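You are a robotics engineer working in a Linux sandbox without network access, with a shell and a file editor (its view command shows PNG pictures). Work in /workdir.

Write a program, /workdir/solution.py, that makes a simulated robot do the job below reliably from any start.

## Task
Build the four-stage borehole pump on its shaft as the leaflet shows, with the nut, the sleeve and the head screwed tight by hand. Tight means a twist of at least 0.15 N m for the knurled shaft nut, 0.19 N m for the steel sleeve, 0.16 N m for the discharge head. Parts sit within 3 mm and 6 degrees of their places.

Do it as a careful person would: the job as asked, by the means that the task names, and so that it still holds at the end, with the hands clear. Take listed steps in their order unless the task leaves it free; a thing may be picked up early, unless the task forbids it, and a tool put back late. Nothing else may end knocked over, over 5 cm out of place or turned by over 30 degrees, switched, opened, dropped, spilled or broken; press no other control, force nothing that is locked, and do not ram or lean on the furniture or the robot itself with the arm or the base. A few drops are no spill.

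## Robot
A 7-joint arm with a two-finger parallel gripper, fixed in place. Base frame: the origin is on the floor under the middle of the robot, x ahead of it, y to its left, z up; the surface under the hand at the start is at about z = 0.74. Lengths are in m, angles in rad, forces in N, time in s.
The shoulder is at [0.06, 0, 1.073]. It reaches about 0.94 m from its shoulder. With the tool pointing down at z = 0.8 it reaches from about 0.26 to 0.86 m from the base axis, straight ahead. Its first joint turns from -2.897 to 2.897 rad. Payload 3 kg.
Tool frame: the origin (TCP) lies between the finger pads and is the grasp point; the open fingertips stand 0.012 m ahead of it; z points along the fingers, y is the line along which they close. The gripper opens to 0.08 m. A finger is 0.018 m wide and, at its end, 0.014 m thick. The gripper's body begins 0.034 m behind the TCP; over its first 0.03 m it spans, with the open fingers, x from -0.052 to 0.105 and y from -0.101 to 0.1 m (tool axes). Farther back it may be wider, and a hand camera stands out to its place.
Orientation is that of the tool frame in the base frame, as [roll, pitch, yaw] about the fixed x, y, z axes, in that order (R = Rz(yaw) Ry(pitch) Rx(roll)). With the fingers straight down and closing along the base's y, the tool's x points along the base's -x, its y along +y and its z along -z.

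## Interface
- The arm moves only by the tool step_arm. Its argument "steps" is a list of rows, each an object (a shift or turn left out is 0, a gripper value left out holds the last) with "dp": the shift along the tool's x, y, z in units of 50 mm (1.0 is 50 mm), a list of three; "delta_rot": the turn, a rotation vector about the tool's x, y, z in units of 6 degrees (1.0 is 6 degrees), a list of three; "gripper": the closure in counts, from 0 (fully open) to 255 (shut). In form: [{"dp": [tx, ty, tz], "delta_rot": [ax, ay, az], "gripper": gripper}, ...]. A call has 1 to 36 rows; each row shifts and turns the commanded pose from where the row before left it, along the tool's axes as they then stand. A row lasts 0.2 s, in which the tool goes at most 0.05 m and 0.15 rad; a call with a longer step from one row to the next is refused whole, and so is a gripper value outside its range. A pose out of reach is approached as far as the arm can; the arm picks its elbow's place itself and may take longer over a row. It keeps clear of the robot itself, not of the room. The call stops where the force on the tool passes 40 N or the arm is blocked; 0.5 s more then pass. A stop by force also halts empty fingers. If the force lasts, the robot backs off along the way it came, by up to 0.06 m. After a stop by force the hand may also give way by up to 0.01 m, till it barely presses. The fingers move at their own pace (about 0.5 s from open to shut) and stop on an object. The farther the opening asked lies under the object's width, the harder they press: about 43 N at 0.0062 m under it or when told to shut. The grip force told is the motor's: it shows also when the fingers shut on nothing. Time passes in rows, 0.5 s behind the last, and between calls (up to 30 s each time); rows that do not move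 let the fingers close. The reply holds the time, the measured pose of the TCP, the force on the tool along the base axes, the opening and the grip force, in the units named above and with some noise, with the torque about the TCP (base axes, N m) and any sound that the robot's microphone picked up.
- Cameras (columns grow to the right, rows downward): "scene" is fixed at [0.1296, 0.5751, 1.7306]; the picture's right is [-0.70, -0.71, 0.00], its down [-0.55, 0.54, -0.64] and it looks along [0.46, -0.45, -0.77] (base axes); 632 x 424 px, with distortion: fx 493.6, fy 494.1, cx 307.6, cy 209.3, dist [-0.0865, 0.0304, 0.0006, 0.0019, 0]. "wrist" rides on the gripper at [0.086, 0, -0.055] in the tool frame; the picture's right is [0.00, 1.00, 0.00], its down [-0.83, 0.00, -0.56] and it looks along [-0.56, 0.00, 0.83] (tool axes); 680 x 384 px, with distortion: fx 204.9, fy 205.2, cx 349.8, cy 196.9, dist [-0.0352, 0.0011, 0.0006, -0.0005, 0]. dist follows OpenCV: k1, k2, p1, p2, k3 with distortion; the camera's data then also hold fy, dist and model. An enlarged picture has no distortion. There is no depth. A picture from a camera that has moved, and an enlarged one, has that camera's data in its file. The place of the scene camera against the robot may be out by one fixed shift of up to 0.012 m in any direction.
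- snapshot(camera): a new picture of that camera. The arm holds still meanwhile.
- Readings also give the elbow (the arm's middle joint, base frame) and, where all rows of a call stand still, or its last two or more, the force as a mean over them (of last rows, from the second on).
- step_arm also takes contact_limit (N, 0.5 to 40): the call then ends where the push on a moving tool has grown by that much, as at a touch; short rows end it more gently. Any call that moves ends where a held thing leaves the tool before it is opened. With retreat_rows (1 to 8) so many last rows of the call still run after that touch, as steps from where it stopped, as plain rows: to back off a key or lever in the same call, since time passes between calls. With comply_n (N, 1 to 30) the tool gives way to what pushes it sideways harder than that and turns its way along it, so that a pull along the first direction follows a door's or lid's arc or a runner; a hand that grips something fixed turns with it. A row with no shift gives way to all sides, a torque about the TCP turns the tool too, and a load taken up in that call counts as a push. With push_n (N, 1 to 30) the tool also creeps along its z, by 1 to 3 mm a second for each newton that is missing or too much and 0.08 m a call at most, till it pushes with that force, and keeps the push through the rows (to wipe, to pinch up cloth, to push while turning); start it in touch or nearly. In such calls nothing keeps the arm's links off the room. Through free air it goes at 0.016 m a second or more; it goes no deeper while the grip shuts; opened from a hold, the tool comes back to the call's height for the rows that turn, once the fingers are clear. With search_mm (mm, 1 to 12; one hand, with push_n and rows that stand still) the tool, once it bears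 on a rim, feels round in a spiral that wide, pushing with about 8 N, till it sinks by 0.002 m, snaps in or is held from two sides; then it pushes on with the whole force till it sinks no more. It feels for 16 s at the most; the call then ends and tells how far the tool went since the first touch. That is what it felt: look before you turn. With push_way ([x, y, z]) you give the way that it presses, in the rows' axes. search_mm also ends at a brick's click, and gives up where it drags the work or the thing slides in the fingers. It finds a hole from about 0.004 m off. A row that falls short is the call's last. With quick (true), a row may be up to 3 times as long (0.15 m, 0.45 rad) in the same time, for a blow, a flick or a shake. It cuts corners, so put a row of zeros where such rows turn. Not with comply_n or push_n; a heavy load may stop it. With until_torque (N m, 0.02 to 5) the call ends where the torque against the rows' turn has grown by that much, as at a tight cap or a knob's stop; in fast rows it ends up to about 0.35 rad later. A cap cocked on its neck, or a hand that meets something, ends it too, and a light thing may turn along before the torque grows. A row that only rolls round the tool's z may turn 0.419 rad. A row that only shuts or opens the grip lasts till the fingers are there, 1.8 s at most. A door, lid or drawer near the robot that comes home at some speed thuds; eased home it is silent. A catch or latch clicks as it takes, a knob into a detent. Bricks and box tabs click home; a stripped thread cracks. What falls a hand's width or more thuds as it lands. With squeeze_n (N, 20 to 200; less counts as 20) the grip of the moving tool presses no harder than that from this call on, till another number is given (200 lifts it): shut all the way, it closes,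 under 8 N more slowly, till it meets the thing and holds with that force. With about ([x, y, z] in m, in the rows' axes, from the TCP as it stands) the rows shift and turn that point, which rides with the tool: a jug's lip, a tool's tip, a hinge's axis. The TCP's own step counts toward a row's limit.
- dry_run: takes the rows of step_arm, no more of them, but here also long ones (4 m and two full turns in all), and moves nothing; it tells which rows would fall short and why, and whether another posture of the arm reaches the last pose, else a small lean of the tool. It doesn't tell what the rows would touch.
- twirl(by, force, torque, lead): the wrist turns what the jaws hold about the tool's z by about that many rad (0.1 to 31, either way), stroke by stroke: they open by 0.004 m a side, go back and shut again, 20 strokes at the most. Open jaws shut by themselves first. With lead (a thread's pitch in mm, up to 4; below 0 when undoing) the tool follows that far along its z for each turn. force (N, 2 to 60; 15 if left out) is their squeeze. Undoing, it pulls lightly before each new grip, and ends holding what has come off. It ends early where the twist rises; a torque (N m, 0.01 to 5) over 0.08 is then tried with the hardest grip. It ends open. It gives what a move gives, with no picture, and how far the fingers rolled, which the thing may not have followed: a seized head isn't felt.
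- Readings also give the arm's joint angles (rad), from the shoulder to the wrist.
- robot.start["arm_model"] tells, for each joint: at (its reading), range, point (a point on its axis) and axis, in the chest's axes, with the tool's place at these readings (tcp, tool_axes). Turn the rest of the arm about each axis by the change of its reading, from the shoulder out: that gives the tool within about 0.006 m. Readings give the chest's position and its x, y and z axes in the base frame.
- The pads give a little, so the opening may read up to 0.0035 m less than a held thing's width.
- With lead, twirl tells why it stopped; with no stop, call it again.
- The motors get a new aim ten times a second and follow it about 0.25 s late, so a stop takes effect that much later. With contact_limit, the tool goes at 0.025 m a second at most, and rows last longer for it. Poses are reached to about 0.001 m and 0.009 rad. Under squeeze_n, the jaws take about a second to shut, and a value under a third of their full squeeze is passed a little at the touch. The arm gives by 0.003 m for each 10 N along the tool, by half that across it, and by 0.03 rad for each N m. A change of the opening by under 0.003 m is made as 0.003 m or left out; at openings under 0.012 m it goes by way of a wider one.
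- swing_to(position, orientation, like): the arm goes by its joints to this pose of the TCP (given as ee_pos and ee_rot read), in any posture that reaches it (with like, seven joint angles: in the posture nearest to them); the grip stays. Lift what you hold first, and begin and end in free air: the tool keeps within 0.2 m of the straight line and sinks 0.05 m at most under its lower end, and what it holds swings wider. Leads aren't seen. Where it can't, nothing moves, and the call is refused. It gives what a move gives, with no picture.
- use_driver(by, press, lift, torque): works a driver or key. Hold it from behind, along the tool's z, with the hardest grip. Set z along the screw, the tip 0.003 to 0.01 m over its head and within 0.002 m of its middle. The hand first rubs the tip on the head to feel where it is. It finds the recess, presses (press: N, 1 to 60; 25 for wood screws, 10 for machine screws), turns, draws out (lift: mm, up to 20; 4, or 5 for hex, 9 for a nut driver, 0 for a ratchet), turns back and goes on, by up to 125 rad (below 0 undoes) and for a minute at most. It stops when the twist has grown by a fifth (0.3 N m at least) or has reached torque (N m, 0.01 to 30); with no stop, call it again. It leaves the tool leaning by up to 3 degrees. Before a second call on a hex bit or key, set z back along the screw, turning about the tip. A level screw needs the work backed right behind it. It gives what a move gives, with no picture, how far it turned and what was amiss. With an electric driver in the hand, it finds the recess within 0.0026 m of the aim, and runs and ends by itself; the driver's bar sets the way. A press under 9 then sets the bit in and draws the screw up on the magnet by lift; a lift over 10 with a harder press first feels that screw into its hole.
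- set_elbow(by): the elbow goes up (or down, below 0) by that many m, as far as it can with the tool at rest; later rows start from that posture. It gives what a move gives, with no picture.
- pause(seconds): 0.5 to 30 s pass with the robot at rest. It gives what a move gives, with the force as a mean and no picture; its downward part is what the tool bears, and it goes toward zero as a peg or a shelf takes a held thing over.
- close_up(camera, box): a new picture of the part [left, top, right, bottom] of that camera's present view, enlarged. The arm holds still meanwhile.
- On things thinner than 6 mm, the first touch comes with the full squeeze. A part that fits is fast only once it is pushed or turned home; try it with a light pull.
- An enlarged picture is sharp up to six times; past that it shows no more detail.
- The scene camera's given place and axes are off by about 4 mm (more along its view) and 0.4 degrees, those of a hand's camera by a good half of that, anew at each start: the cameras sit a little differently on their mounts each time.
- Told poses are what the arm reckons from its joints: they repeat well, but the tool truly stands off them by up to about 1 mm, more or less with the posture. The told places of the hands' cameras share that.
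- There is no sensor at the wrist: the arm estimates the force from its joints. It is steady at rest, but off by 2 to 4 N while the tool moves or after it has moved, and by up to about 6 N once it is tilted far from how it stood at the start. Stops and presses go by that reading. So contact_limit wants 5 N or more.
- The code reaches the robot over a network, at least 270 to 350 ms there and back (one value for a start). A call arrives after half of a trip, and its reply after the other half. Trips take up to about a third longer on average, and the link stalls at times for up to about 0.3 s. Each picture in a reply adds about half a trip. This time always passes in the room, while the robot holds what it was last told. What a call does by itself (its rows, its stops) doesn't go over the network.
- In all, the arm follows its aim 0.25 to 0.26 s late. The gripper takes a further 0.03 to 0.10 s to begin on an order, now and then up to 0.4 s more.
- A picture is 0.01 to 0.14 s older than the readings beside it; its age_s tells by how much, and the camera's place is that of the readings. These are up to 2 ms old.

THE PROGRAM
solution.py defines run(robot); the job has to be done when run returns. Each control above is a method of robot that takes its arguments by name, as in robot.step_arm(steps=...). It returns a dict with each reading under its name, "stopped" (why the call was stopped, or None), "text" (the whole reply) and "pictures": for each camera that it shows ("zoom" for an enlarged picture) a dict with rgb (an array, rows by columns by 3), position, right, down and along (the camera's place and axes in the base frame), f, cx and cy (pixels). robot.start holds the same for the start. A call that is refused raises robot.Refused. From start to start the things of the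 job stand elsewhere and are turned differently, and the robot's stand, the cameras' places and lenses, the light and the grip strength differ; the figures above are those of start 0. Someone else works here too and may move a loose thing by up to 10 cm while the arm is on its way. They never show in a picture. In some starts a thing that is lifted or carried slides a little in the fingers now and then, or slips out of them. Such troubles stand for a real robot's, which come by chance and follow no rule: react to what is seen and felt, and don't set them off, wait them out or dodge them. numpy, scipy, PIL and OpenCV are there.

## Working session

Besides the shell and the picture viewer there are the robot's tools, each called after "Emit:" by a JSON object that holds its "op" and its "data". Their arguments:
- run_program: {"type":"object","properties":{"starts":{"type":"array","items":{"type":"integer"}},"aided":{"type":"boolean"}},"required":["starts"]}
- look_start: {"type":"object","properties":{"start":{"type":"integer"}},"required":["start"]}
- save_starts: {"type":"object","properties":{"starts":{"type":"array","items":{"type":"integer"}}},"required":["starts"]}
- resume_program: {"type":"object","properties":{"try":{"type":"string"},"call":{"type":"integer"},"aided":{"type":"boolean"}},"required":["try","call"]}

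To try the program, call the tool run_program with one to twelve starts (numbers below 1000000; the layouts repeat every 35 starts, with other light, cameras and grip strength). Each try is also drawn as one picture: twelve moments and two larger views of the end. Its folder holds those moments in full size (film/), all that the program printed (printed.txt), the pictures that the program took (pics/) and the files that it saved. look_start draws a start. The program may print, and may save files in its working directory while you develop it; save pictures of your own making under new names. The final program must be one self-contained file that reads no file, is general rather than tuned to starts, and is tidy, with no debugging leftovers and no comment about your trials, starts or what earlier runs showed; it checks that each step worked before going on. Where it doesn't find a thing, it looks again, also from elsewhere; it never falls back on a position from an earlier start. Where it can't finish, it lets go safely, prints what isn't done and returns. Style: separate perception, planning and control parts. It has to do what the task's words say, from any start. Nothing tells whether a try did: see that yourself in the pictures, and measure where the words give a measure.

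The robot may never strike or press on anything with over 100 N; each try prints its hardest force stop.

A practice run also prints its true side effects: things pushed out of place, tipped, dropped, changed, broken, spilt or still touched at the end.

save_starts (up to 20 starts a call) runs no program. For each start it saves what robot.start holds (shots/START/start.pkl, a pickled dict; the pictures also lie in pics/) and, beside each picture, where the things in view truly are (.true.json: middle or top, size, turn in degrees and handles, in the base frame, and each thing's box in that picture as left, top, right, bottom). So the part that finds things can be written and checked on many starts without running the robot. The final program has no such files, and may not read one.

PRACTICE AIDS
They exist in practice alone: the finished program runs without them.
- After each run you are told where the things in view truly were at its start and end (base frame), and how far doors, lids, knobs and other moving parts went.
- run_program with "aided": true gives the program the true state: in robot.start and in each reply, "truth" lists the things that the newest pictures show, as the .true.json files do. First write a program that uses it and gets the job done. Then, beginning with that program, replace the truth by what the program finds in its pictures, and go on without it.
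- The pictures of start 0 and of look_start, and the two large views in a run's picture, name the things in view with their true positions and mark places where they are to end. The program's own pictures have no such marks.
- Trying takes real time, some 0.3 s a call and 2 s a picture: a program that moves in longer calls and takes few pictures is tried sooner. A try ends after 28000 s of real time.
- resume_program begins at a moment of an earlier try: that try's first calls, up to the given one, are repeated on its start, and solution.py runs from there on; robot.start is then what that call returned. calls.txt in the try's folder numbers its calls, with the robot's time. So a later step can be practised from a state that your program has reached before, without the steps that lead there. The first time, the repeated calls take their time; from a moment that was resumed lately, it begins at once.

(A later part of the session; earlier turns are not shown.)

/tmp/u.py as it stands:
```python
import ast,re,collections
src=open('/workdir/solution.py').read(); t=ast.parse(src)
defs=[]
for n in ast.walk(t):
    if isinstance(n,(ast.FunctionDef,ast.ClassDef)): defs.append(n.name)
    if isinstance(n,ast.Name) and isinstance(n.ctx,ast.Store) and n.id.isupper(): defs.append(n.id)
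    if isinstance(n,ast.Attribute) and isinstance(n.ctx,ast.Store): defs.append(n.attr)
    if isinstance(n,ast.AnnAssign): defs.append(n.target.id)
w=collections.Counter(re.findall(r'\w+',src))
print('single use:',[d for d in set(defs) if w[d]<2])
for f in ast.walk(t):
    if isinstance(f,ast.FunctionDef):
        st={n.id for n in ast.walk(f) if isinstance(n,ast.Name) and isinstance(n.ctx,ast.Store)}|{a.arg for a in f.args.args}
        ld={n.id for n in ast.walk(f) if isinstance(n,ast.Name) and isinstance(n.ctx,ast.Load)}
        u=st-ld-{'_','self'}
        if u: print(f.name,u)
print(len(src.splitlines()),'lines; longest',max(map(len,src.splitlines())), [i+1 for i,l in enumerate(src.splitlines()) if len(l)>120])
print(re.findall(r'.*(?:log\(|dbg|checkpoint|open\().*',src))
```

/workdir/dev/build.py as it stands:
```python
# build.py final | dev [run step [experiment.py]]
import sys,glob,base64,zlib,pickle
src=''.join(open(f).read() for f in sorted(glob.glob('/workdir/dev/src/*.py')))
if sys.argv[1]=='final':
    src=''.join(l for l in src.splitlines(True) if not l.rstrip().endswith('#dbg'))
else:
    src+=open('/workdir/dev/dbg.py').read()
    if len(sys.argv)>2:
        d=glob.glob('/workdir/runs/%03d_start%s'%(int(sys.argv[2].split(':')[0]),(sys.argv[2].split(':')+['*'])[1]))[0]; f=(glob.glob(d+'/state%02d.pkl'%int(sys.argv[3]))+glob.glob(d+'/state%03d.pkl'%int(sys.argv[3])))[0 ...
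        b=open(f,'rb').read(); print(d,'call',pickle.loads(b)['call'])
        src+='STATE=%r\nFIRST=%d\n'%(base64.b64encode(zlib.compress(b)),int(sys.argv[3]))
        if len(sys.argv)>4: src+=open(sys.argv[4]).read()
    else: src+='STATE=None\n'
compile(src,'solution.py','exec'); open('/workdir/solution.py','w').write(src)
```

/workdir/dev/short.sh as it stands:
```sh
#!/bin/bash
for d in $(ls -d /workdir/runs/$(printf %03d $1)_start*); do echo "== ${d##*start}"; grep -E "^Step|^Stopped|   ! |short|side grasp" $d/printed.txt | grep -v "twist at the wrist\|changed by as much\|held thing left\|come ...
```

Emit:
{"op": "run_program", "data": {"starts": [156,157,158,159,175,176,177,178,179,180,181,182]}}

```text
start 156: the program ran to its end; ended at 1485 s after 576 calls; force stops 0; side effects: none; picture: runs/058_start156/film.png
truly, at the start (base frame, m): stage impeller middle [0.671, -0.304, 0.751], turned 143.0 degrees; diffuser bowl middle [0.467, -0.437, 0.751], turned 158.0 degrees; stage impeller middle [0.596, 0.002, 0.751], turned 40.0 degrees; diffuser bowl middle [0.434, -0.174, 0.751], turned -52.0 degrees; stage impeller middle [0.76, 0.19, 0.751], turned 87.0 degrees; diffuser bowl middle [0.499, -0.012, 0.751], turned 7.0 degrees; stage impeller middle [0.7, -0.003, 0.751], turned -140.0 degrees; diffuser bowl middle [0.593, -0.325, 0.751], turned 87.0 degrees; shaft bush middle [0.523, -0.249, 0.746], turned 178.0 degrees; valve seat middle [0.573, 0.133, 0.758], turned -17.0 degrees; check valve middle [0.733, 0.063, 0.752], turned 18.0 degrees; knurled shaft nut middle [0.794, 0.013, 0.746], turned 27.0 degrees; steel sleeve middle [0.785, -0.433, 0.768], turned -175.0 degrees; discharge head middle [0.763, -0.142, 0.759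], turned 25.0 degrees
truly, at the end (base frame, m): valve seat middle [0.606, -0.15, 0.899], turned -35.0 degrees; check valve middle [0.606, -0.151, 0.925], turned 1.0 degrees; steel sleeve middle [0.605, -0.15, 0.856], turned 79.0 degrees; discharge head middle [0.605, -0.15, 0.939], turned 11.0 degrees; leaflet middle [0.965, -0.098, 0.873], turned -98.0 degrees
 [0.3522 0.0108 0.1979] 0.261444687222598 0.95
[571 1459 p117]    feel [ 0.0087 -0.3463  0.2021] [1.3 0.3 1.1]
[572 1460 p117]    settle [ 0.0087 -0.3463  0.1021] [ 0.1047  0.1025 -0.1321]
[573 1481 p117]    ! the twist at the wrist rose to the torque asked for None [ 0.6051 -0.1489  0.9547] [ 1.3 -0.8 -0.8] 0.0648 
[573 1481 p117]    twirl [ 0.6051 -0.1489  0.9547] 0.0648 0.192 2
[575 1483 p118]   on pump [0.229  0.4916 0.2713] 0.6169144096982283 0.96
The pump is built.
END [576, 1485.2, 118]

start 157: the program ran to its end; ended at 1557 s after 610 calls; force stops 0; side effects: none; picture: runs/058_start157/film.png
truly, at the start (base frame, m): stage impeller middle [0.501, 0.564, 0.751], turned 3.0 degrees; diffuser bowl middle [0.605, 0.333, 0.751], turned -101.0 degrees; stage impeller middle [0.416, 0.446, 0.751], turned 31.0 degrees; diffuser bowl middle [0.587, 0.201, 0.751], turned -82.0 degrees; stage impeller middle [0.708, 0.34, 0.751], turned 157.0 degrees; diffuser bowl middle [0.453, 0.285, 0.751], turned -102.0 degrees; stage impeller middle [0.314, 0.475, 0.751], turned -126.0 degrees; diffuser bowl middle [0.709, 0.18, 0.751], turned -128.0 degrees; shaft bush middle [0.599, 0.487, 0.746], turned 42.0 degrees; valve seat middle [0.375, 0.658, 0.758], turned -92.0 degrees; check valve middle [0.464, 0.713, 0.752], turned 25.0 degrees; knurled shaft nut middle [0.555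, 0.504, 0.746], turned -62.0 degrees; steel sleeve middle [0.858, 0.353, 0.768], turned 88.0 degrees; discharge head middle [0.677, 0.467, 0.759], turned 169.0 degrees
truly, at the end (base frame, m): valve seat middle [0.534, 0.392, 0.899], turned -105.0 degrees; check valve middle [0.533, 0.392, 0.925], turned 13.0 degrees; steel sleeve middle [0.534, 0.393, 0.856], turned 8.0 degrees; discharge head middle [0.534, 0.393, 0.939], turned -165.0 degrees; leaflet middle [0.737, 0.705, 0.873], turned -50.0 degrees
095  -0.1382  0.9204] 0.3607740358271104 0.98
[605 1527 p119]    feel [-0.4903 -0.0368  0.2796] [ 0.9 -2.1  0. ]
[606 1529 p119]    settle [ 0.5097 -0.0368  0.3796] [ 0.1236 -0.2006 -0.2099]
[607 1553 p119]    ! the twist at the wrist rose to the torque asked for None [0.534  0.3932 0.9548] [ 0.5 -1.8 -0.5] 0.0646 
[607 1553 p119]    twirl [0.534  0.3932 0.9548] 0.0646 2.374 3
[609 1554 p120]   on pump [ 0.1696 -0.096   0.1778] 0.37321279187985257 0.97
The pump is built.
END [610, 1556.7, 120]

start 158: the program ran to its end; ended at 1576 s after 638 calls; force stops 0; side effects: none; picture: runs/058_start158/film.png
truly, at the start (base frame, m): stage impeller middle [0.413, 0.448, 0.751], turned 172.0 degrees; diffuser bowl middle [0.54, 0.145, 0.751], turned 3.0 degrees; stage impeller middle [0.596, 0.422, 0.751], turned 139.0 degrees; diffuser bowl middle [0.775, 0.257, 0.751], turned -42.0 degrees; stage impeller middle [0.621, 0.069, 0.751], turned -155.0 degrees; diffuser bowl middle [0.746, 0.052, 0.751], turned 88.0 degrees; stage impeller middle [0.746, 0.345, 0.751], turned -14.0 degrees; diffuser bowl middle [0.618, 0.146, 0.751], turned -120.0 degrees; shaft bush middle [0.451, 0.389, 0.746], turned 178.0 degrees; valve seat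 middle [0.488, 0.289, 0.758], turned 15.0 degrees; check valve middle [0.697, 0.48, 0.752], turned -175.0 degrees; knurled shaft nut middle [0.666, 0.355, 0.746], turned -132.0 degrees; steel sleeve middle [0.489, 0.041, 0.768], turned -27.0 degrees; discharge head middle [0.778, 0.167, 0.759], turned 15.0 degrees
truly, at the end (base frame, m): valve seat middle [0.605, 0.25, 0.899], turned 5.0 degrees; check valve middle [0.606, 0.25, 0.925], turned -171.0 degrees; steel sleeve middle [0.605, 0.25, 0.856], turned -14.0 degrees; discharge head middle [0.605, 0.25, 0.939], turned 20.0 degrees; leaflet middle [0.953, 0.268, 0.873], turned -85.0 degrees
-0.0509 -0.1922  0.5061] 0.40992503909999256 0.94
[632 1545 p127]    feel [-0.1883  0.3966  0.3939] [0.1 0.6 2.3]
[634 1548 p127]    settle [-0.1883  0.1966 -0.3061] [-0.2252 -0.1007 -0.2341]
[635 1572 p127]    ! the twist at the wrist rose to the torque asked for None [0.6053 0.2501 0.9545] [-0.2  0.3  1. ] 0.0652 
[635 1572 p127]    twirl [0.6053 0.2501 0.9545] 0.0652 2.112 3
[637 1573 p128]   on pump [ 0.1911 -0.0221  0.4038] 0.3542298080717493 0.97
The pump is built.
END [638, 1575.6, 128]

start 159: the program ran to its end; ended at 1680 s after 610 calls; force stops 0; side effects: none; picture: runs/058_start159/film.png
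truly, at the start (base frame, m): stage impeller middle [0.798, 0.21, 0.751], turned -173.0 degrees; diffuser bowl middle [0.653, 0.123, 0.751], turned -20.0 degrees; stage impeller middle [0.648, 0.245, 0.751], turned -106.0 degrees; diffuser bowl middle [0.575, -0.152, 0.751], turned -29.0 degrees; stage impeller middle [0.659, -0.184, 0.751], turned 88.0 degrees; diffuser bowl middle [0.572, -0.276, 0.751], turned -27.0 degrees; stage impeller middle [0.517, 0.046, 0.751], turned 48.0 degrees; diffuser bowl middle [0.477, -0.147, 0.751], turned 103.0 degrees; shaft bush middle [0.711, 0.001, 0.746], turned -35.0 degrees; valve seat middle [0.459, -0.05, 0.758], turned -118.0 degrees; check valve middle [0.582, 0.245, 0.752], turned -92.0 degrees; knurled shaft nut middle [0.725, -0.047, 0.746], turned -69.0 degrees; steel sleeve middle [0.705, -0.288, 0.768], turned 31.0 degrees; discharge head middle [0.799, -0.054, 0.759], turned 94.0 degrees
truly, at the end (base frame, m): valve seat middle [0.605, -0.05, 0.899], turned -116.0 degrees; check valve middle [0.605, -0.05, 0.925], turned -122.0 degrees; steel sleeve middle [0.605, -0.05, 0.856], turned 44.0 degrees; discharge head middle [0.605, -0.05, 0.939], turned 81.0 degrees; leaflet middle [0.965, -0.065, 0.873], turned -83.0 degrees
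4 -0.1037  0.6274] 0.5566772192781544 0.98
[605 1650 p119]    feel [ 0.1345  0.0582 -0.1274] [ 0.3 -0.6  1.5]
[606 1652 p119]    settle [0.1345 0.0582 0.0726] [ 0.0616 -0.0061  0.3061]
[607 1676 p119]    ! the twist at the wrist rose to the torque asked for None [ 0.6049 -0.05    0.9554] [ 1.1 -1.9  2. ] 0.0646 
[607 1676 p119]    twirl [ 0.6049 -0.05    0.9554] 0.0646 1.484 3
[609 1677 p120]   on pump [-0.1285  0.0967 -0.0212] 0.31258491480172046 0.95
The pump is built.
END [610, 1679.5, 120]

start 175: the program ran to its end; ended at 1615 s after 649 calls; force stops 0; side effects: none; picture: runs/058_start175/film.png
truly, at the start (base frame, m): stage impeller middle [0.402, 0.199, 0.751], turned 1.0 degrees; diffuser bowl middle [0.645, -0.311, 0.751], turned 102.0 degrees; stage impeller middle [0.703, 0.239, 0.751], turned -90.0 degrees; diffuser bowl middle [0.811, -0.159, 0.751], turned -10.0 degrees; stage impeller middle [0.553, -0.101, 0.751], turned -120.0 degrees; diffuser bowl middle [0.815, -0.275, 0.751], turned 4.0 degrees; stage impeller middle [0.788, 0.467, 0.751], turned 145.0 degrees; diffuser bowl middle [0.685, -0.169, 0.751], turned 63.0 degrees; shaft bush middle [0.543, 0.178, 0.746], turned 46.0 degrees; valve seat middle [0.501, 0.114, 0.758], turned 88.0 degrees; check valve middle [0.774, 0.327, 0.752], turned 113.0 degrees; knurled shaft nut middle [0.735, 0.165, 0.746], turned -165.0 degrees; steel sleeve middle [0.54, -0.221, 0.768], turned 14.0 degrees; discharge head middle [0.733, -0.046, 0.759], turned 142.0 degrees
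truly, at the end (base frame, m): valve seat middle [0.655, 0.1, 0.899], turned 88.0 degrees; check valve middle [0.655, 0.099, 0.925], turned 96.0 degrees; steel sleeve middle [0.655, 0.1, 0.856], turned -77.0 degrees; discharge head middle [0.655, 0.1, 0.939], turned 126.0 degrees; leaflet middle [0.99, 0.138, 0.873], turned -85.0 degrees
[ 0.0845 -0.3068  0.2249] 0.22661059693887392 0.97
[644 1586 p125]    feel [ 0.2831 -0.0807 -0.1249] [-0.6 -0.4 -0.6]
[645 1588 p125]    settle [-0.5169  0.1193  0.3751] [ 0.3026 -0.0579 -0.0771]
[646 1611 p125]    ! the twist at the wrist rose to the torque asked for None [0.655  0.1003 0.9546] [-0.3 -0.1  0.1] 0.064 
[646 1611 p125]    twirl [0.655  0.1003 0.9546] 0.064 1.1 3
[648 1612 p126]   on pump [ 0.4523 -0.1462  0.1419] 0.4079482983634347 0.96
The pump is built.
END [649, 1614.7, 126]

start 176: the program ran to its end; ended at 1184 s after 487 calls; force stops 0; side effects: none; picture: runs/058_start176/film.png
truly, at the start (base frame, m): stage impeller middle [0.43, 0.338, 0.751], turned 95.0 degrees; diffuser bowl middle [0.532, 0.357, 0.751], turned 31.0 degrees; stage impeller middle [0.19, 0.396, 0.751], turned 77.0 degrees; diffuser bowl middle [0.653, 0.322, 0.751], turned -137.0 degrees; stage impeller middle [0.328, 0.602, 0.751], turned 143.0 degrees; diffuser bowl middle [0.333, 0.379, 0.751], turned 134.0 degrees; stage impeller middle [0.259, 0.432, 0.751], turned 111.0 degrees; diffuser bowl middle [0.69, 0.237, 0.751], turned -164.0 degrees; shaft bush middle [0.589, 0.581, 0.746], turned 170.0 degrees; valve seat middle [0.301, 0.809, 0.758], turned 29.0 degrees; check valve middle [0.42, 0.554, 0.752], turned 115.0 degrees; knurled shaft nut middle [0.539, 0.534, 0.746], turned -105.0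 degrees; steel sleeve middle [0.778, 0.343, 0.768], turned 129.0 degrees; discharge head middle [0.603, 0.486, 0.759], turned 64.0 degrees
truly, at the end (base frame, m): valve seat middle [0.463, 0.463, 0.899], turned 12.0 degrees; check valve middle [0.463, 0.463, 0.925], turned 112.0 degrees; steel sleeve middle [0.463, 0.463, 0.856], turned -34.0 degrees; discharge head middle [0.463, 0.463, 0.939], turned 76.0 degrees; leaflet middle [0.656, 0.734, 0.873], turned -47.0 degrees
pump [ 0.2012 -0.1753  0.6865] 0.49658841487205263 0.96
[481 1153 p95]    feel [ 0.8235 -0.22    0.0135] [ 1.2  2.3 -1.2]
[483 1156 p95]    settle [0.2235 0.28   0.6135] [-0.0771  0.3932  0.2513]
[484 1180 p95]    ! the twist at the wrist rose to the torque asked for None [0.4632 0.4628 0.9554] [-1.4  1.5 -1.8] 0.0648 
[484 1180 p95]    twirl [0.4632 0.4628 0.9554] 0.0648 1.466 3
[486 1181 p96]   on pump [-0.2014  0.0415 -0.1359] 0.2910757735853303 0.96
The pump is built.
END [487, 1183.7, 96]

start 177: the program ran to its end; ended at 1177 s after 466 calls; force stops 0; side effects: none; picture: runs/058_start177/film.png
truly, at the start (base frame, m): stage impeller middle [0.65, -0.171, 0.751], turned -155.0 degrees; diffuser bowl middle [0.588, -0.407, 0.751], turned -130.0 degrees; stage impeller middle [0.48, 0.219, 0.751], turned 85.0 degrees; diffuser bowl middle [0.421, -0.25, 0.751], turned -109.0 degrees; stage impeller middle [0.669, 0.155, 0.751], turned 80.0 degrees; diffuser bowl middle [0.78, -0.309, 0.751], turned -109.0 degrees; stage impeller middle [0.442, -0.009, 0.751], turned 16.0 degrees; diffuser bowl middle [0.524, -0.163, 0.751], turned 7.0 degrees; shaft bush middle [0.717, 0.079, 0.746], turned 62.0 degrees; valve seat middle [0.579, 0.219, 0.758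], turned -45.0 degrees; check valve middle [0.53, 0.05, 0.752], turned -60.0 degrees; knurled shaft nut middle [0.789, 0.002, 0.746], turned 39.0 degrees; steel sleeve middle [0.555, -0.293, 0.768], turned -154.0 degrees; discharge head middle [0.755, -0.112, 0.759], turned -133.0 degrees
truly, at the end (base frame, m): valve seat middle [0.605, -0.05, 0.899], turned -80.0 degrees; check valve middle [0.605, -0.051, 0.925], turned -71.0 degrees; steel sleeve middle [0.605, -0.05, 0.856], turned -91.0 degrees; discharge head middle [0.605, -0.05, 0.939], turned -130.0 degrees; leaflet middle [0.933, 0.046, 0.873], turned -91.0 degrees
 [ 0.0985 -0.2072  0.4205] 0.24140448496596784 0.95
[461 1148 p99]    feel [0.2328 0.1771 0.0795] [0.6 0.3 1.3]
[462 1149 p99]    settle [ 0.1328 -0.1229  0.1795] [ 0.1905 -0.0398 -0.1138]
[463 1172 p99]    ! the twist at the wrist rose to the torque asked for None [ 0.605  -0.0498  0.955 ] [ 0.3 -0.2 -0.2] 0.0646 
[463 1172 p99]    twirl [ 0.605  -0.0498  0.955 ] 0.0646 1.92 3
[465 1174 p100]   on pump [ 0.1272 -0.0052 -0.2274] 0.3922315311090254 0.96
The pump is built.
END [466, 1176.5, 100]

start 178: the program ran to its end; ended at 1476 s after 591 calls; force stops 0; side effects: none; picture: runs/058_start178/film.png
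truly, at the start (base frame, m): stage impeller middle [0.62, -0.213, 0.751], turned -87.0 degrees; diffuser bowl middle [0.736, -0.218, 0.751], turned -36.0 degrees; stage impeller middle [0.637, 0.206, 0.751], turned -94.0 degrees; diffuser bowl middle [0.416, -0.124, 0.751], turned -172.0 degrees; stage impeller middle [0.701, 0.19, 0.751], turned -80.0 degrees; diffuser bowl middle [0.593, -0.391, 0.751], turned -41.0 degrees; stage impeller middle [0.501, -0.015, 0.751], turned -68.0 degrees; diffuser bowl middle [0.797, -0.316, 0.751], turned -158.0 degrees; shaft bush middle [0.556, 0.316, 0.746], turned 29.0 degrees; valve seat middle [0.705, 0.089, 0.758], turned 109.0 degrees; check valve middle [0.56, 0.103, 0.752], turned -171.0 degrees; knurled shaft nut middle [0.745, -0.076, 0.746], turned -22.0 degrees; steel sleeve middle [0.44, -0.342, 0.768], turned 35.0 degrees; discharge head middle [0.675, -0.31, 0.759], turned -91.0 degrees
truly, at the end (base frame, m): valve seat middle [0.605, -0.1, 0.899], turned 90.0 degrees; check valve middle [0.606, -0.101, 0.925], turned 166.0 degrees; steel sleeve middle [0.605, -0.1, 0.856], turned -33.0 degrees; discharge head middle [0.605, -0.1, 0.939], turned -69.0 degrees; leaflet middle [0.942, 0.015, 0.873], turned -101.0 degrees
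 [ 0.1282 -0.3172  0.6452] 0.4983563802149064 0.96
[586 1448 p115]    feel [0.7702 0.2664 0.6548] [-0.4 -0.1  0.6]
[587 1449 p115]    settle [-0.2298  0.0664 -0.2452] [-0.0174  0.0896 -0.1408]
[588 1472 p115]    ! the twist at the wrist rose to the torque asked for None [ 0.6056 -0.0994  0.9549] [0.2 1.1 0.5] 0.0651 
[588 1472 p115]    twirl [ 0.6056 -0.0994  0.9549] 0.0651 0.593 3
[590 1473 p116]   on pump [0.0361 0.0984 0.0339] 0.281807008175356 0.98
The pump is built.
END [591, 1475.5, 116]

start 179: the program ran to its end; ended at 1014 s after 416 calls; force stops 0; side effects: none; picture: runs/058_start179/film.png
truly, at the start (base frame, m): stage impeller middle [0.425, 0.587, 0.751], turned 34.0 degrees; diffuser bowl middle [0.369, 0.341, 0.751], turned -123.0 degrees; stage impeller middle [0.296, 0.503, 0.751], turned -104.0 degrees; diffuser bowl middle [0.451, 0.199, 0.751], turned 112.0 degrees; stage impeller middle [0.171, 0.587, 0.751], turned -47.0 degrees; diffuser bowl middle [0.574, 0.132, 0.751], turned 136.0 degrees; stage impeller middle [0.24, 0.684, 0.751], turned -169.0 degrees; diffuser bowl middle [0.627, 0.212, 0.751], turned 141.0 degrees; shaft bush middle [0.66, 0.386, 0.746], turned -57.0 degrees; valve seat middle [0.361, 0.639, 0.758], turned 174.0 degrees; check valve middle [0.547, 0.61, 0.752], turned 6.0 degrees; knurled shaft nut middle [0.466, 0.545, 0.746], turned 30.0 degrees; steel sleeve middle [0.808, 0.339, 0.768], turned -177.0 degrees; discharge head middle [0.623, 0.477, 0.759], turned 152.0 degrees
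truly, at the end (base frame, m): valve seat middle [0.499, 0.428, 0.899], turned 150.0 degrees; check valve middle [0.499, 0.428, 0.925], turned 1.0 degrees; steel sleeve middle [0.499, 0.428, 0.856], turned 166.0 degrees; discharge head middle [0.499, 0.428, 0.939], turned 156.0 degrees; leaflet middle [0.705, 0.725, 0.873], turned -42.0 degrees
 p86]   on pump [0.2153 0.1788 0.8778] 0.5688088174840601 0.96
[410 983 p86]    feel [0.4956 0.4956 0.2222] [1.2 1.  1.4]
[412 985 p86]    settle [-0.0044 -0.5044  0.2222] [ 0.0309 -0.014   0.0832]
[413 1010 p86]    ! the twist at the wrist rose to the torque asked for None [0.4983 0.4285 0.9559] [0.3 0.6 1.1] 0.0642 
[413 1010 p86]    twirl [0.4983 0.4285 0.9559] 0.0642 2.094 3
[415 1012 p87]   on pump [-0.2444  0.1649  0.3069] 0.36187978867750364 0.96
The pump is built.
END [416, 1014.2, 87]

start 180: the program ran to its end; ended at 1528 s after 610 calls; force stops 0; side effects: none; picture: runs/058_start180/film.png
truly, at the start (base frame, m): stage impeller middle [0.698, 0.527, 0.751], turned -135.0 degrees; diffuser bowl middle [0.567, 0.216, 0.751], turned 52.0 degrees; stage impeller middle [0.369, 0.209, 0.751], turned -171.0 degrees; diffuser bowl middle [0.648, 0.161, 0.751], turned 91.0 degrees; stage impeller middle [0.487, 0.258, 0.751], turned -87.0 degrees; diffuser bowl middle [0.768, 0.25, 0.751], turned -156.0 degrees; stage impeller middle [0.328, 0.419, 0.751], turned 180.0 degrees; diffuser bowl middle [0.539, 0.456, 0.751], turned 51.0 degrees; shaft bush middle [0.503, 0.383, 0.746], turned 156.0 degrees; valve seat middle [0.47, 0.496, 0.758], turned 159.0 degrees; check valve middle [0.811, 0.183, 0.752], turned 106.0 degrees; knurled shaft nut middle [0.626, 0.445, 0.746], turned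 114.0 degrees; steel sleeve middle [0.801, 0.023, 0.768], turned 6.0 degrees; discharge head middle [0.696, 0.385, 0.759], turned -143.0 degrees
truly, at the end (base frame, m): valve seat middle [0.604, 0.322, 0.899], turned 154.0 degrees; check valve middle [0.604, 0.321, 0.925], turned 120.0 degrees; steel sleeve middle [0.605, 0.322, 0.856], turned 174.0 degrees; discharge head middle [0.605, 0.322, 0.939], turned -116.0 degrees; leaflet middle [0.9, 0.532, 0.873], turned -43.0 degrees
 0.3081 -0.1356  0.4953] 0.3671624787780536 0.93
[602 1495 p115]    feel [ 0.0323 -0.3537  0.0047] [-0.2 -1.   0.5]
[606 1499 p115]    settle [-0.3677  0.4463 -0.2953] [-0.089  -0.0759 -0.0552]
[607 1524 p115]    ! the twist at the wrist rose to the torque asked for None [0.6046 0.3219 0.9559] [ 0.  -1.7  0.1] 0.0642 
[607 1524 p115]    twirl [0.6046 0.3219 0.9559] 0.0642 2.129 3
[609 1526 p116]   on pump [0.3397 0.2804 0.1408] 0.41517468787282186 0.97
The pump is built.
END [610, 1528.3, 116]

start 181: the program ran to its end; ended at 1646 s after 657 calls; force stops 0; side effects: none; picture: runs/058_start181/film.png
truly, at the start (base frame, m): stage impeller middle [0.647, -0.387, 0.751], turned 170.0 degrees; diffuser bowl middle [0.104, -0.786, 0.751], turned 121.0 degrees; stage impeller middle [0.569, -0.237, 0.751], turned 97.0 degrees; diffuser bowl middle [0.102, -0.375, 0.751], turned 8.0 degrees; stage impeller middle [0.16, -0.459, 0.751], turned 60.0 degrees; diffuser bowl middle [0.233, -0.393, 0.751], turned -132.0 degrees; stage impeller middle [0.491, -0.289, 0.751], turned 87.0 degrees; diffuser bowl middle [0.35, -0.686, 0.751], turned -132.0 degrees; shaft bush middle [0.381, -0.352, 0.746], turned 55.0 degrees; valve seat middle [0.234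, -0.281, 0.758], turned -36.0 degrees; check valve middle [0.267, -0.619, 0.752], turned -120.0 degrees; knurled shaft nut middle [0.519, -0.486, 0.746], turned 159.0 degrees; steel sleeve middle [0.175, -0.683, 0.768], turned -180.0 degrees; discharge head middle [0.424, -0.629, 0.759], turned 118.0 degrees
truly, at the end (base frame, m): valve seat middle [0.357, -0.499, 0.899], turned -30.0 degrees; check valve middle [0.357, -0.499, 0.925], turned -101.0 degrees; steel sleeve middle [0.357, -0.499, 0.856], turned 180.0 degrees; discharge head middle [0.357, -0.499, 0.939], turned 96.0 degrees; leaflet middle [0.576, -0.719, 0.873], turned -134.0 degrees
723 -0.1159  0.6849] 0.42206775947321656 0.94
[651 1616 p133]    feel [0.3926 0.532  0.1151] [0.9 1.4 2.2]
[653 1618 p133]    settle [-0.0074 -0.268   0.4151] [-0.4939 -0.1655 -0.1849]
[654 1642 p133]    ! the twist at the wrist rose to the torque asked for None [ 0.3569 -0.4997  0.9556] [-1.3  0.4  1. ] 0.0647 
[654 1642 p133]    twirl [ 0.3569 -0.4997  0.9556] 0.0647 2.007 3
[656 1643 p134]   on pump [ 0.2611 -0.0671  0.0711] 0.23069385480166765 0.95
The pump is built.
END [657, 1645.6, 134]

start 182: the program ran to its end; ended at 1574 s after 590 calls; force stops 0; side effects: none; picture: runs/058_start182/film.png
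truly, at the start (base frame, m): stage impeller middle [0.663, 0.242, 0.751], turned 94.0 degrees; diffuser bowl middle [0.478, -0.103, 0.751], turned -74.0 degrees; stage impeller middle [0.469, -0.024, 0.751], turned -43.0 degrees; diffuser bowl middle [0.664, -0.24, 0.751], turned 124.0 degrees; stage impeller middle [0.658, 0.063, 0.751], turned 115.0 degrees; diffuser bowl middle [0.542, -0.224, 0.751], turned 16.0 degrees; stage impeller middle [0.405, -0.162, 0.751], turned -170.0 degrees; diffuser bowl middle [0.529, -0.31, 0.751], turned 138.0 degrees; shaft bush middle [0.511, 0.212, 0.746], turned -150.0 degrees; valve seat middle [0.585, 0.142, 0.758], turned -164.0 degrees; check valve middle [0.714, 0.129, 0.752], turned 123.0 degrees; knurled shaft nut middle [0.726, -0.063, 0.746], turned 47.0 degrees; steel sleeve middle [0.794, -0.43, 0.768], turned -51.0 degrees; discharge head middle [0.776, -0.15, 0.759], turned -102.0 degrees
truly, at the end (base frame, m): valve seat middle [0.605, -0.1, 0.899], turned 176.0 degrees; check valve middle [0.605, -0.1, 0.925], turned 103.0 degrees; steel sleeve middle [0.605, -0.1, 0.856], turned -61.0 degrees; discharge head middle [0.605, -0.1, 0.939], turned -100.0 degrees; leaflet middle [0.965, -0.109, 0.873], turned -101.0 degrees
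  -0.5323  0.4983] 0.4121024908394632 0.96
[585 1544 p116]    feel [1.0581 0.2733 0.0017] [ 0.1 -0.8  0.8]
[586 1545 p116]    settle [-0.5419 -0.1267 -0.1983] [-0.0402 -0.3927  0.193 ]
[587 1569 p116]    ! the twist at the wrist rose to the torque asked for None [ 0.6056 -0.0992  0.955 ] [-1.2 -1.1  0.6] 0.0645 
[587 1569 p116]    twirl [ 0.6056 -0.0992  0.955 ] 0.0645 1.222 3
[589 1571 p117]   on pump [ 0.0781 -0.0084 -0.2166] 0.36848775413617657 0.96
The pump is built.
END [590, 1573.4, 117]
```

```bash
cd /workdir; dev/short.sh 58
```

```text
== 156
Step 13: no thread is found; the steel sleeve has to be turned over.
== 157
Step 13: no thread is found; the steel sleeve has to be turned over.
== 158
Step 3: the stage impeller is no longer where it was.
Step 10: the shaft nut slipped in the fingers.
[299 648 p71]    ! it turns too hard, or the strokes slip, at about 0.28 N m None [0.6047 0.2498 0.9097] [0.5 0.7 0.2] 0.0339 
Step 13: no thread is found; the steel sleeve has to be turned over.
== 159
Step 13: no thread is found; the steel sleeve has to be turned over.
== 175
Step 13: no thread is found; the steel sleeve has to be turned over.
== 176
== 177
Step 1: the fingers missed the stage impeller.
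Step 8: the diffuser bowl slipped in the fingers.
== 178
Step 13: no thread is found; the steel sleeve has to be turned over.
== 179
== 180
Step 13: no thread is found; the steel sleeve has to be turned over.
== 181
Step 13: the steel sleeve slipped in the fingers.
Step 13: no thread is found; the steel sleeve has to be turned over.
Step 14: the discharge head slipped in the fingers.
== 182
Step 13: no thread is found; the steel sleeve has to be turned over.
```

```bash
cd /workdir; ls; ls dev dev/src; python3 dev/build.py final; diff solution.py dev/final_58.py && echo same; wc -l solution.py; python3 /tmp/u.py
```

```text
dev
pics
runs
shots
solution.py
start0
dev:
benches.pkl
brief.sh
build.py
cam.py
core0.py
dbg.py
exp
final_37.py
final_58.py
lib.py
mont.py
short.sh
src
src_051
src_053
src_057
src_v1
sub.py
x0.py
x1.py

dev/src:
10_head.py
20_shapes.py
30_fit.py
35_hand.py
40_survey.py
50_measure.py
60_plan.py
70_arm.py
80_job.py
same
2123 solution.py
single use: ['run', '__matmul__']
blank {'mask'}
2123 lines; longest 120 []
['            smooth = cv2.GaussianBlur(np.log(self.rgb.astype(np.float32) + 20), (0, 0), blur)', '    log = cv2.GaussianBlur(np.log(rgb.astype(np.float32) + 8), (0, 0), 0.7)']
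```

```bash
cd /workdir; sed -n 1,420p solution.py
```

```text
"""Builds the four-stage borehole pump on its shaft.

Parts of the program:
  shapes      what the parts look like and how they are held
  perception  colour survey of the bench, edge fits of single parts, camera calibration
  planning    reach, clearance, choice of grasps and of free places
  control     arm motions
  job         the steps of the leaflet, each checked before the next
"""
import copy
import itertools
from dataclasses import dataclass, field

import cv2
import numpy as np
from scipy.ndimage import maximum_filter1d
from scipy.spatial.transform import Rotation

MM = 1e-3
DEG = np.pi / 180
TABLE_Z = 0.74
UP = np.array([0.0, 0.0, 1.0])
SHOULDER = np.array([0.06, 0.0, 1.073])


class Trouble(Exception):
    """A step did not work."""


def rot(vector):
    return Rotation.from_rotvec(vector).as_matrix()


def rotvec(matrix):
    return Rotation.from_matrix(matrix).as_rotvec()


def rot_z(angle):
    return rot([0, 0, angle])


def unit(v):
    return v / np.maximum(np.linalg.norm(v, axis=-1, keepdims=True), 1e-12)


def wrap(angle, period=2 * np.pi):
    return (angle + period / 2) % period - period / 2


def level(angle):
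    """The horizontal unit vector with this heading."""
    return np.array([np.cos(angle), np.sin(angle), 0.0])


def heading(v):
    return np.arctan2(v[1], v[0])


def gap(a, b):
    """Horizontal distance."""
    return float(np.hypot(a[0] - b[0], a[1] - b[1]))


def lean_of(R):
    """Angle between a frame's z axis and the vertical."""
    return float(np.arccos(np.clip(R[2, 2], -1, 1)))


@dataclass
class Pose:
    p: np.ndarray
    R: np.ndarray = field(default_factory=lambda: np.eye(3))

    def __matmul__(self, other):
        return Pose(self.p + self.R @ other.p, self.R @ other.R)

    def inverse(self):
        return Pose(-self.R.T @ self.p, self.R.T)

    def apply(self, points):
        return points @ self.R.T + self.p

    def shifted(self, by):
        return Pose(self.p + by, self.R)

    def is_near(self, other, distance, angle):
        miss = self.inverse() @ other
        return np.linalg.norm(miss.p) < distance and np.linalg.norm(rotvec(miss.R)) < angle

    def at_height(self, z):
        return Pose(np.array([self.p[0], self.p[1], z]), self.R)


# ======================================================================================
# Shapes (sizes in mm, z up from the foot; a polygon's radius is taken across its flats)
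# ======================================================================================

def rim(radius, z, sides=0, centre=(0, 0), turn=0.0):
    """Points and tangents of a level circle, or of a polygon with a corner at `turn`."""
    count = 12 * int(np.clip(radius / 3, 3, 8))
    a = (np.arange(count) + 0.5) / count * 2 * np.pi
    normal = (np.floor(a * sides / (2 * np.pi)) + 0.5) * 2 * np.pi / sides if sides else a
    r = radius / np.cos(a - normal)
    a, normal = a + turn, normal + turn
    points = np.c_[centre[0] + r * np.cos(a), centre[1] + r * np.sin(a), np.full(count, z)]
    return points * MM, np.c_[-np.sin(normal), np.cos(normal), np.zeros(count)]


def line(a, b, count):
    a, b = np.array(a, float), np.array(b, float)
    share = (np.arange(count)[:, None] + 0.5) / count
    return (a + share * (b - a)) * MM, np.tile(unit(b - a), (count, 1))


def hex_ridges(r0, z0, r1, z1, count):
    corners = [level(k * 60 * DEG) / np.cos(30 * DEG) for k in range(6)]
    return [line(c * r0 + z0 * UP, c * r1 + z1 * UP, count) for c in corners]


class Shape:
    """A stack of bodies (z0, z1, r0, r1, sides), less bores, with the edges that show."""

    def __init__(self, bodies, edges, bores=()):
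        self.bodies, self.bores = bodies, bores
        self.points = np.vstack([e[0] for e in edges])
        self.tangents = np.vstack([e[1] for e in edges])
        self.height = max(b[1] for b in bodies) * MM
        self.radius = max(max(b[2:4]) for b in bodies) * MM
        self.profile = MM * np.array([(r / np.cos(np.pi / sides) if sides else r, z)
                                      for z0, z1, r0, r1, sides in bodies for r, z in ((r0, z0), (r1, z1))])

    def depth_below(self, R):
        """How far the lowest point lies under the middle of the foot, in this attitude."""
        lean = lean_of(R)
        return float((self.profile @ [np.sin(lean), -np.cos(lean)]).max())

    @staticmethod
    def _within(points, bodies, margin):
        x, y, z = np.moveaxis(points / MM, -1, 0)
        distance, angle = np.hypot(x, y), np.arctan2(y, x)
        found = np.zeros(z.shape, bool)
        for z0, z1, r0, r1, sides in bodies:
            reach = distance
            if sides:
                corner = np.pi / 4 if sides == 4 else 0.0
                reach = distance * np.cos((angle - corner) % (2 * np.pi / sides) - np.pi / sides)
            found |= (z > z0 + margin / 2) & (z < z1 - margin / 2) & (
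                reach < r0 + (r1 - r0) * (z - z0) / (z1 - z0) - margin)
        return found

    def contains(self, points):
        return self._within(points, self.bodies, 0.2) & ~self._within(points, self.bores, -0.2)

    def visible_edges(self, eye):
        """Points and tangents of the edges and flanks seen from `eye` (the shape's frame)."""
        edges = [(self.points, self.tangents)]
        distance = np.hypot(*eye[:2]) / MM
        for z0, z1, r0, r1, sides in self.bodies:
            if not sides and r0 == r1 and z1 - z0 > 5 and distance > 1.2 * r0:
                for side in (-1, 1):
                    foot = r0 * level(heading(eye) + side * np.arccos(r0 / distance))
                    edges.append(line(foot + z0 * UP, foot + z1 * UP, int(min(z1 - z0, 60) / 1.5)))
        points, tangents = (np.vstack(e) for e in zip(*edges))
        ways = unit(eye - points)
        rays = points[:, None] + ways[:, None] * self._probes(points, ways)[..., None]
        seen = ~self.contains(rays).any(axis=1)
        return points[seen], tangents[seen]

    def _probes(self, points, ways):
        """Distances along rays at which to test for the shape: some spread out, and those at
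        which the rays pass just under the bodies' end faces and flanks."""
        z0, z1, r0, r1, _ = np.array(self.bodies, float).T * MM
        spread = np.tile(np.geomspace(0.7 * MM, 2 * self.radius + self.height, 20), (len(points), 1))
        faces = (np.r_[z0 + 0.6 * MM, z1 - 0.6 * MM] - points[:, 2:]) / (ways[:, 2:] + 1e-9)
        a, b, c = ((u * v)[:, :2].sum(axis=1)[:, None] for u, v in ((ways, ways), (ways, points), (points, points)))
        root = np.sqrt(np.maximum(b * b - a * (c - (np.minimum(r0, r1) - MM) ** 2), 0))
        return np.maximum(np.hstack([spread, faces, (root - b) / (a + 1e-9), (-root - b) / (a + 1e-9)]), 0.7 * MM)


IMPELLER_SHAPE = Shape(
    [(0, 2.2, 20, 20, 0), (0, 22, 6.9, 6.9, 6)],
    [rim(20, 0.6), rim(20, 1.8), rim(19.4, 2.4), rim(6.9, 21.6, 6), rim(4.45, 22, 6), rim(4.1, 21.6, 6),
     *hex_ridges(6.9, 11, 6.9, 21.5, 6), rim(4.3, -0.1, 6)],
    [(0, 22, 4.15, 4.15, 6)])
BOWL_SHAPE = Shape(
    [(0, 21, 25, 25, 0), (20, 22, 26, 24, 0)],
    [rim(24.9, 0.4), rim(24.9, 21.2), rim(21.3, 22.1), rim(8.4, 22.1), rim(10.8, 22.1),
     rim(24.4, -0.1), rim(21.4, 0), rim(8.6, 18.9)],
    [(0, 22, 8.4, 8.4, 0), (0, 19, 21.4, 21.4, 0)])
BUSH_SHAPE = Shape(
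    [(0, 11.8, 8.4, 8.4, 0)],
    [rim(8.4, 0.5), rim(8.4, 11.6), rim(4.8, 11.7), rim(7.9, -0.1), rim(4.8, 0)],
    [(0, 12, 4.8, 4.8, 0)])
NUT_SHAPE = Shape(
    [(0, 12, 10.6, 10.6, 0)],
    [rim(10.5, 0.6), rim(10.6, 11.9), rim(3.3, 12), rim(10.2, -0.1), rim(3.3, 0)],
    [(0, 12, 3.2, 3.2, 0)])
SEAT_SHAPE = Shape(
    [(0, 35.5, 25, 25, 0), (34, 37, 26.5, 23.5, 0)],
    [rim(25, 0.3), rim(24.9, 35.6), rim(10.2, 36.2), rim(24.5, -0.1), rim(21.5, 0), rim(10.3, 34.4)],
    [(0, 37, 10.2, 10.2, 0), (0, 34.5, 21.5, 21.5, 0)])
VALVE_SHAPE = Shape(
    [(0, 5, 10, 10, 0), (4.9, 7.8, 16, 16, 0), (7.5, 9.8, 15, 7, 0), (9.8, 22.6, 7, 7, 0), (22, 24, 7.4, 6, 0)],
    [rim(15.9, 5), rim(15.9, 7.8), rim(6.9, 22.6), rim(6, 24), rim(10, 1.4), rim(8.6, 0)])
HEAD_SHAPE = Shape(
    [(0, 8, 25.5, 25.5, 0), (7.8, 13.6, 27.9, 27.9, 0), (13, 19, 28.8, 20, 0),
     (12, 36.6, 18.5, 18.5, 6), (35, 38.4, 19.8, 17, 6)],
    [rim(27.9, 7.9), rim(27.9, 13.6), rim(18.5, 36.6, 6), rim(16.9, 38.5, 6), rim(11.1, 38.2),
     *hex_ridges(18.5, 20, 18.5, 36.6, 8), rim(24, 0), rim(20.8, 0), rim(20.8, 8.6), rim(11.2, 18.5)],
    [(0, 39, 11.1, 11.1, 0), (0, 9, 20.8, 20.8, 0), (8.8, 13.5, 20.8, 13.2, 0), (13, 18.5, 13.2, 12, 0)])
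SLEEVE_SHAPE = Shape(
    [(0, 141, 28, 28, 0)],
    [rim(28, 0), rim(26, 0), rim(28, 141), rim(26, 141)],
    [(0, 141, 26, 26, 0)])

BOLTS = [(x, y) for x in (-46, 46) for y in (-46, 46)]
STAND_SHAPE = Shape(
    [(0, 6.5, 55, 55, 4), (6, 17, 36, 36, 0), (15, 45, 28, 28, 0), (44, 51.5, 25.5, 25.5, 0),
     (52, 152, 4.3, 4.3, 0)],
    [rim(55, 6.5, 4, turn=45 * DEG), rim(28, 45), rim(24, 53), rim(2, 165),
     *(rim(4.6, 10.5, centre=b) for b in BOLTS)])
SHAFT_SHAPE = Shape(
    [(53, 150.7, 4, 4, 6), (150, 153.4, 4.3, 2.95, 6), (153, 164, 3, 3, 0)],
    [rim(4, 150.7, 6), rim(2.95, 153.4, 6), *hex_ridges(4, 150.7, 2.95, 153.4, 4),
     *hex_ridges(4, 115, 4, 150.7, 10)])
SHAFT_TOP = TABLE_Z + 165 * MM


@dataclass(frozen=True)
class Kind:
    """A sort of part. Upright, it is gripped `grip_height` over its foot, where it is `width`
    wide; otherwise at one of its `waists` (mm), where it is widest. It stays on the bench at
    the leans in `rests`; it `rights_itself` from a lean of so many degrees, and `settles` into
    the other rests from so many. An `even` part looks the same either way up; one with a
    `top_mark` does but for that."""
    name: str
    shape: Shape
    colour: str
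    grip_height: float
    width: float
    waists: tuple
    rests: tuple
    rights_itself: int
    settles: int = 10
    even: bool = False
    hexagon: bool = False
    heavy: bool = False
    top_mark: Shape = None

    def comes_to_rest(self, lean):
        """The lean at which the part ends up when it is let go at this one."""
        if lean < (self.rights_itself + 5) * DEG:
            return 0.0
        return min(np.array(self.rests) * DEG, key=lambda rest: abs(rest - lean))


IMPELLER = Kind("stage impeller", IMPELLER_SHAPE, "pale", 0.024, 0.016, (3,), (0, 90, 132, 180), 50, hexagon=True)
BOWL = Kind("diffuser bowl", BOWL_SHAPE, "dark", 0.022, 0.05, (11,), (0, 90, 180), 35,
            top_mark=Shape([(21, 22, 8.4, 8.4, 0)], [rim(8.4, 22.1)]))
BUSH = Kind("shaft bush", BUSH_SHAPE, "red", 0.015, 0.017, (6,), (0, 90, 180), 25, even=True)
NUT = Kind("shaft nut", NUT_SHAPE, "brass", 0.015, 0.022, (6,), (0, 90, 180), 25, settles=25, even=True)
SEAT = Kind("valve seat", SEAT_SHAPE, "blue", 0.036, 0.05, (12, 18, 25), (0, 90, 180), 25,
            top_mark=Shape([(35, 36, 10.2, 10.2, 0)], [rim(10.2, 36.2)]))
VALVE = Kind("check valve", VALVE_SHAPE, "yellow", 0.025, 0.014, (7,), (0, 119, 180), 50)
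SLEEVE = Kind("steel sleeve", SLEEVE_SHAPE, "steel", 0.136, 0.056, (15, 35, 70, 106, 126), (0, 90, 180), 0,
              even=True, heavy=True)
HEAD = Kind("discharge head", HEAD_SHAPE, "brass", 0.036, 0.043, (11,), (0, 105, 180), 35, hexagon=True)


@dataclass(eq=False)
class Thing:
    """A loose part; its pose is that of the middle of its foot."""
    kind: Kind
    pose: Pose

    @property
    def centre(self):
        return self.pose.apply(UP * self.kind.shape.height / 2)

    @property
    def upright(self):
        return lean_of(self.pose.R) < 15 * DEG

    @property
    def on_end(self):
        return abs(self.pose.R[2, 2]) > np.cos(15 * DEG)

    def moved(self, motion):
        return Thing(self.kind, motion @ self.pose)

    def turned_over(self):
        """The same room, taken up with the ends changed."""
        return Thing(self.kind, self.pose @ Pose(self.kind.shape.height * UP, rot([0, np.pi, 0])))

    def outline(self):
        return prism(self.pose, self.kind.shape.radius, self.kind.shape.height)


def prism(pose, radius, height, sides=16, turn=0.0):
    ring = [radius * level(turn + 2 * np.pi * k / sides) for k in range(sides)]
    return pose.apply(np.array([p + z * UP for p in ring for z in (0, height)]))


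def standing_at(point, yaw=0.0):
    return Pose(np.array([point[0], point[1], TABLE_Z]), rot_z(yaw))


def resting_at(shape, point, yaw, lean):
    """A shape on the bench, its middle over `point` and its axis leaning towards `yaw`."""
    R = rot_z(yaw) @ rot([0, lean, 0])
    return Pose(point - R[:, 2] * shape.height / 2, R).at_height(TABLE_Z + shape.depth_below(R))
# ======================================================================================
# Perception: cameras and edge fits
# ======================================================================================

class View:
    """A picture with its camera. `mount` corrects the camera's told place and axes;
    `screen` tells which base-frame points the robot's own hand hides from it."""

    def __init__(self, picture, mount=np.zeros(6), screen=None):
        self.rgb = picture["rgb"]
        self.size = np.array(self.rgb.shape[1::-1])
        self.told = Pose(np.array(picture["position"], float),
                         np.array([picture[k] for k in ("right", "down", "along")], float).T)
        self.focal = np.array([picture["f"], picture.get("fy", picture["f"])], float)
        self.centre = np.array([picture["cx"], picture["cy"]], float)
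        self.dist = np.array(picture.get("dist", np.zeros(5)), float)
        self.screen = screen
        self._gradients = {}
        self.set_mount(mount)

    def set_mount(self, mount):
        self.pose = self.told @ Pose(mount[:3], rot(mount[3:]))

    def project(self, points):
        """Pixels of base-frame points; points behind the camera fall far outside."""
        local = (points - self.pose.p) @ self.pose.R
        x, y = np.moveaxis(local[..., :2] / np.maximum(local[..., 2:], 1e-4), -1, 0)
        if self.dist.any():
            k1, k2, p1, p2, k3 = self.dist
            r2 = np.minimum(x * x + y * y, 6.0)
            k = 1 + r2 * (k1 + r2 * (k2 + r2 * k3))
            x, y = (x * k + 2 * p1 * x * y + p2 * (r2 + 2 * x * x),
                    y * k + p1 * (r2 + 2 * y * y) + 2 * p2 * x * y)
        return self.centre + self.focal * np.stack([x, y], axis=-1)

    def in_frame(self, pixels, margin=2):
        return ((pixels >= margin) & (pixels <= self.size - 1 - margin)).all(axis=-1)

    def shows(self, points):
        shown = self.in_frame(self.project(points))
        return shown & ~self.screen(points) if self.screen else shown

    def scale_at(self, point):
        """Pixels per metre."""
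        return self.focal[0] / max((point - self.pose.p) @ self.pose.R[:, 2], 0.01)

    def normals(self, points, tangents):
        along = unit(self.project(points + tangents * 1e-4) - self.project(points))
        return along[..., ::-1] * [1, -1]

    def contrast(self, pixels, normals, blur):
        """Strength of the edges at these pixels, across the given normals."""
        if blur not in self._gradients:
            smooth = cv2.GaussianBlur(np.log(self.rgb.astype(np.float32) + 20), (0, 0), blur)
            self._gradients[blur] = [cv2.Sobel(smooth, cv2.CV_32F, *d, scale=blur / 8)
                                     for d in ((1, 0), (0, 1))]
        gx, gy = (sample(g, pixels) for g in self._gradients[blur])
        return np.linalg.norm(gx * normals[..., :1] + gy * normals[..., 1:], axis=-1)


def sample(image, pixels):
    """Interpolated values of an image at an array of pixels (0 outside of it)."""
    flat = np.clip(pixels.reshape(-1, 2), -1e4, 1e4).astype(np.float32)
    rows = -(-len(flat) // 1024)
    padded = np.resize(flat, (rows, 1024, 2))
    values = cv2.remap(image, padded, None, cv2.INTER_LINEAR)
    return values.reshape(rows * 1024, -1)[:len(flat)].reshape(pixels.shape[:-1] + image.shape[2:])


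FAINT_EDGE, CLEAR_EDGE = 0.012, 0.06
SEARCH_WIDTHS = (8, 5, 3, 2.5)


def edges_in_view(view, shape, pose):
    points, tangents = shape.visible_edges(pose.inverse().apply(view.pose.p))
    shown = view.shows(pose.apply(points))
    return points[shown], tangents[shown]


def edge_scores(view, shape, pose, shifts, blur):
    """How well the shape's edges lie on the picture's, for each shift of the pose."""
    points, tangents = edges_in_view(view, shape, pose)
    if len(points) < 20:
        return np.zeros(len(shifts))
    keep = slice(None, None, max(1, len(points) // 120))
    points, tangents = pose.apply(points[keep]), tangents[keep] @ pose.R.T
    normals = view.normals(points, tangents)
    pixels = view.project(points + np.asarray(shifts)[:, None])
    along = view.contrast(pixels, normals[:, ::-1] * [1, -1], blur)
    across = view.contrast(pixels, normals, blur)
    return (np.minimum(across, CLEAR_EDGE) / CLEAR_EDGE * (across > 1.5 * along)).mean(axis=1)


def nearest_edges(view, pixels, normals, width):
    """Offsets along the normals to the edges near these pixels, and the edges' weights."""
    offsets = np.linspace(-width, width, int(4 * width) + 1)
    profile = view.contrast(pixels[:, None] + normals[:, None] * offsets[:, None], normals[:, None], 1.0)
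    middle = profile[:, 1:-1]
    peak = (middle >= profile[:, :-2]) & (middle > profile[:, 2:]) & (middle > FAINT_EDGE)
    merit = peak * np.sqrt(middle) * np.exp(-(offsets[1:-1] / width) ** 2)
    row, best = np.arange(len(pixels)), merit.argmax(axis=1)
    left, top, right = (profile[row, best + k] for k in range(3))
    finer = 0.5 * (left - right) / np.minimum(left - 2 * top + right, -1e-9)
    found = offsets[best + 1] + np.clip(finer, -0.5, 0.5) * (offsets[1] - offsets[0])
    return found, peak[row, best] * np.minimum(top / CLEAR_EDGE, 1.0)


def fit_edges(views, shape, place, start, spread, widths=SEARCH_WIDTHS):
    """Adjusts the numbers `start` till the shape at the pose `place(numbers)` lies on the
```

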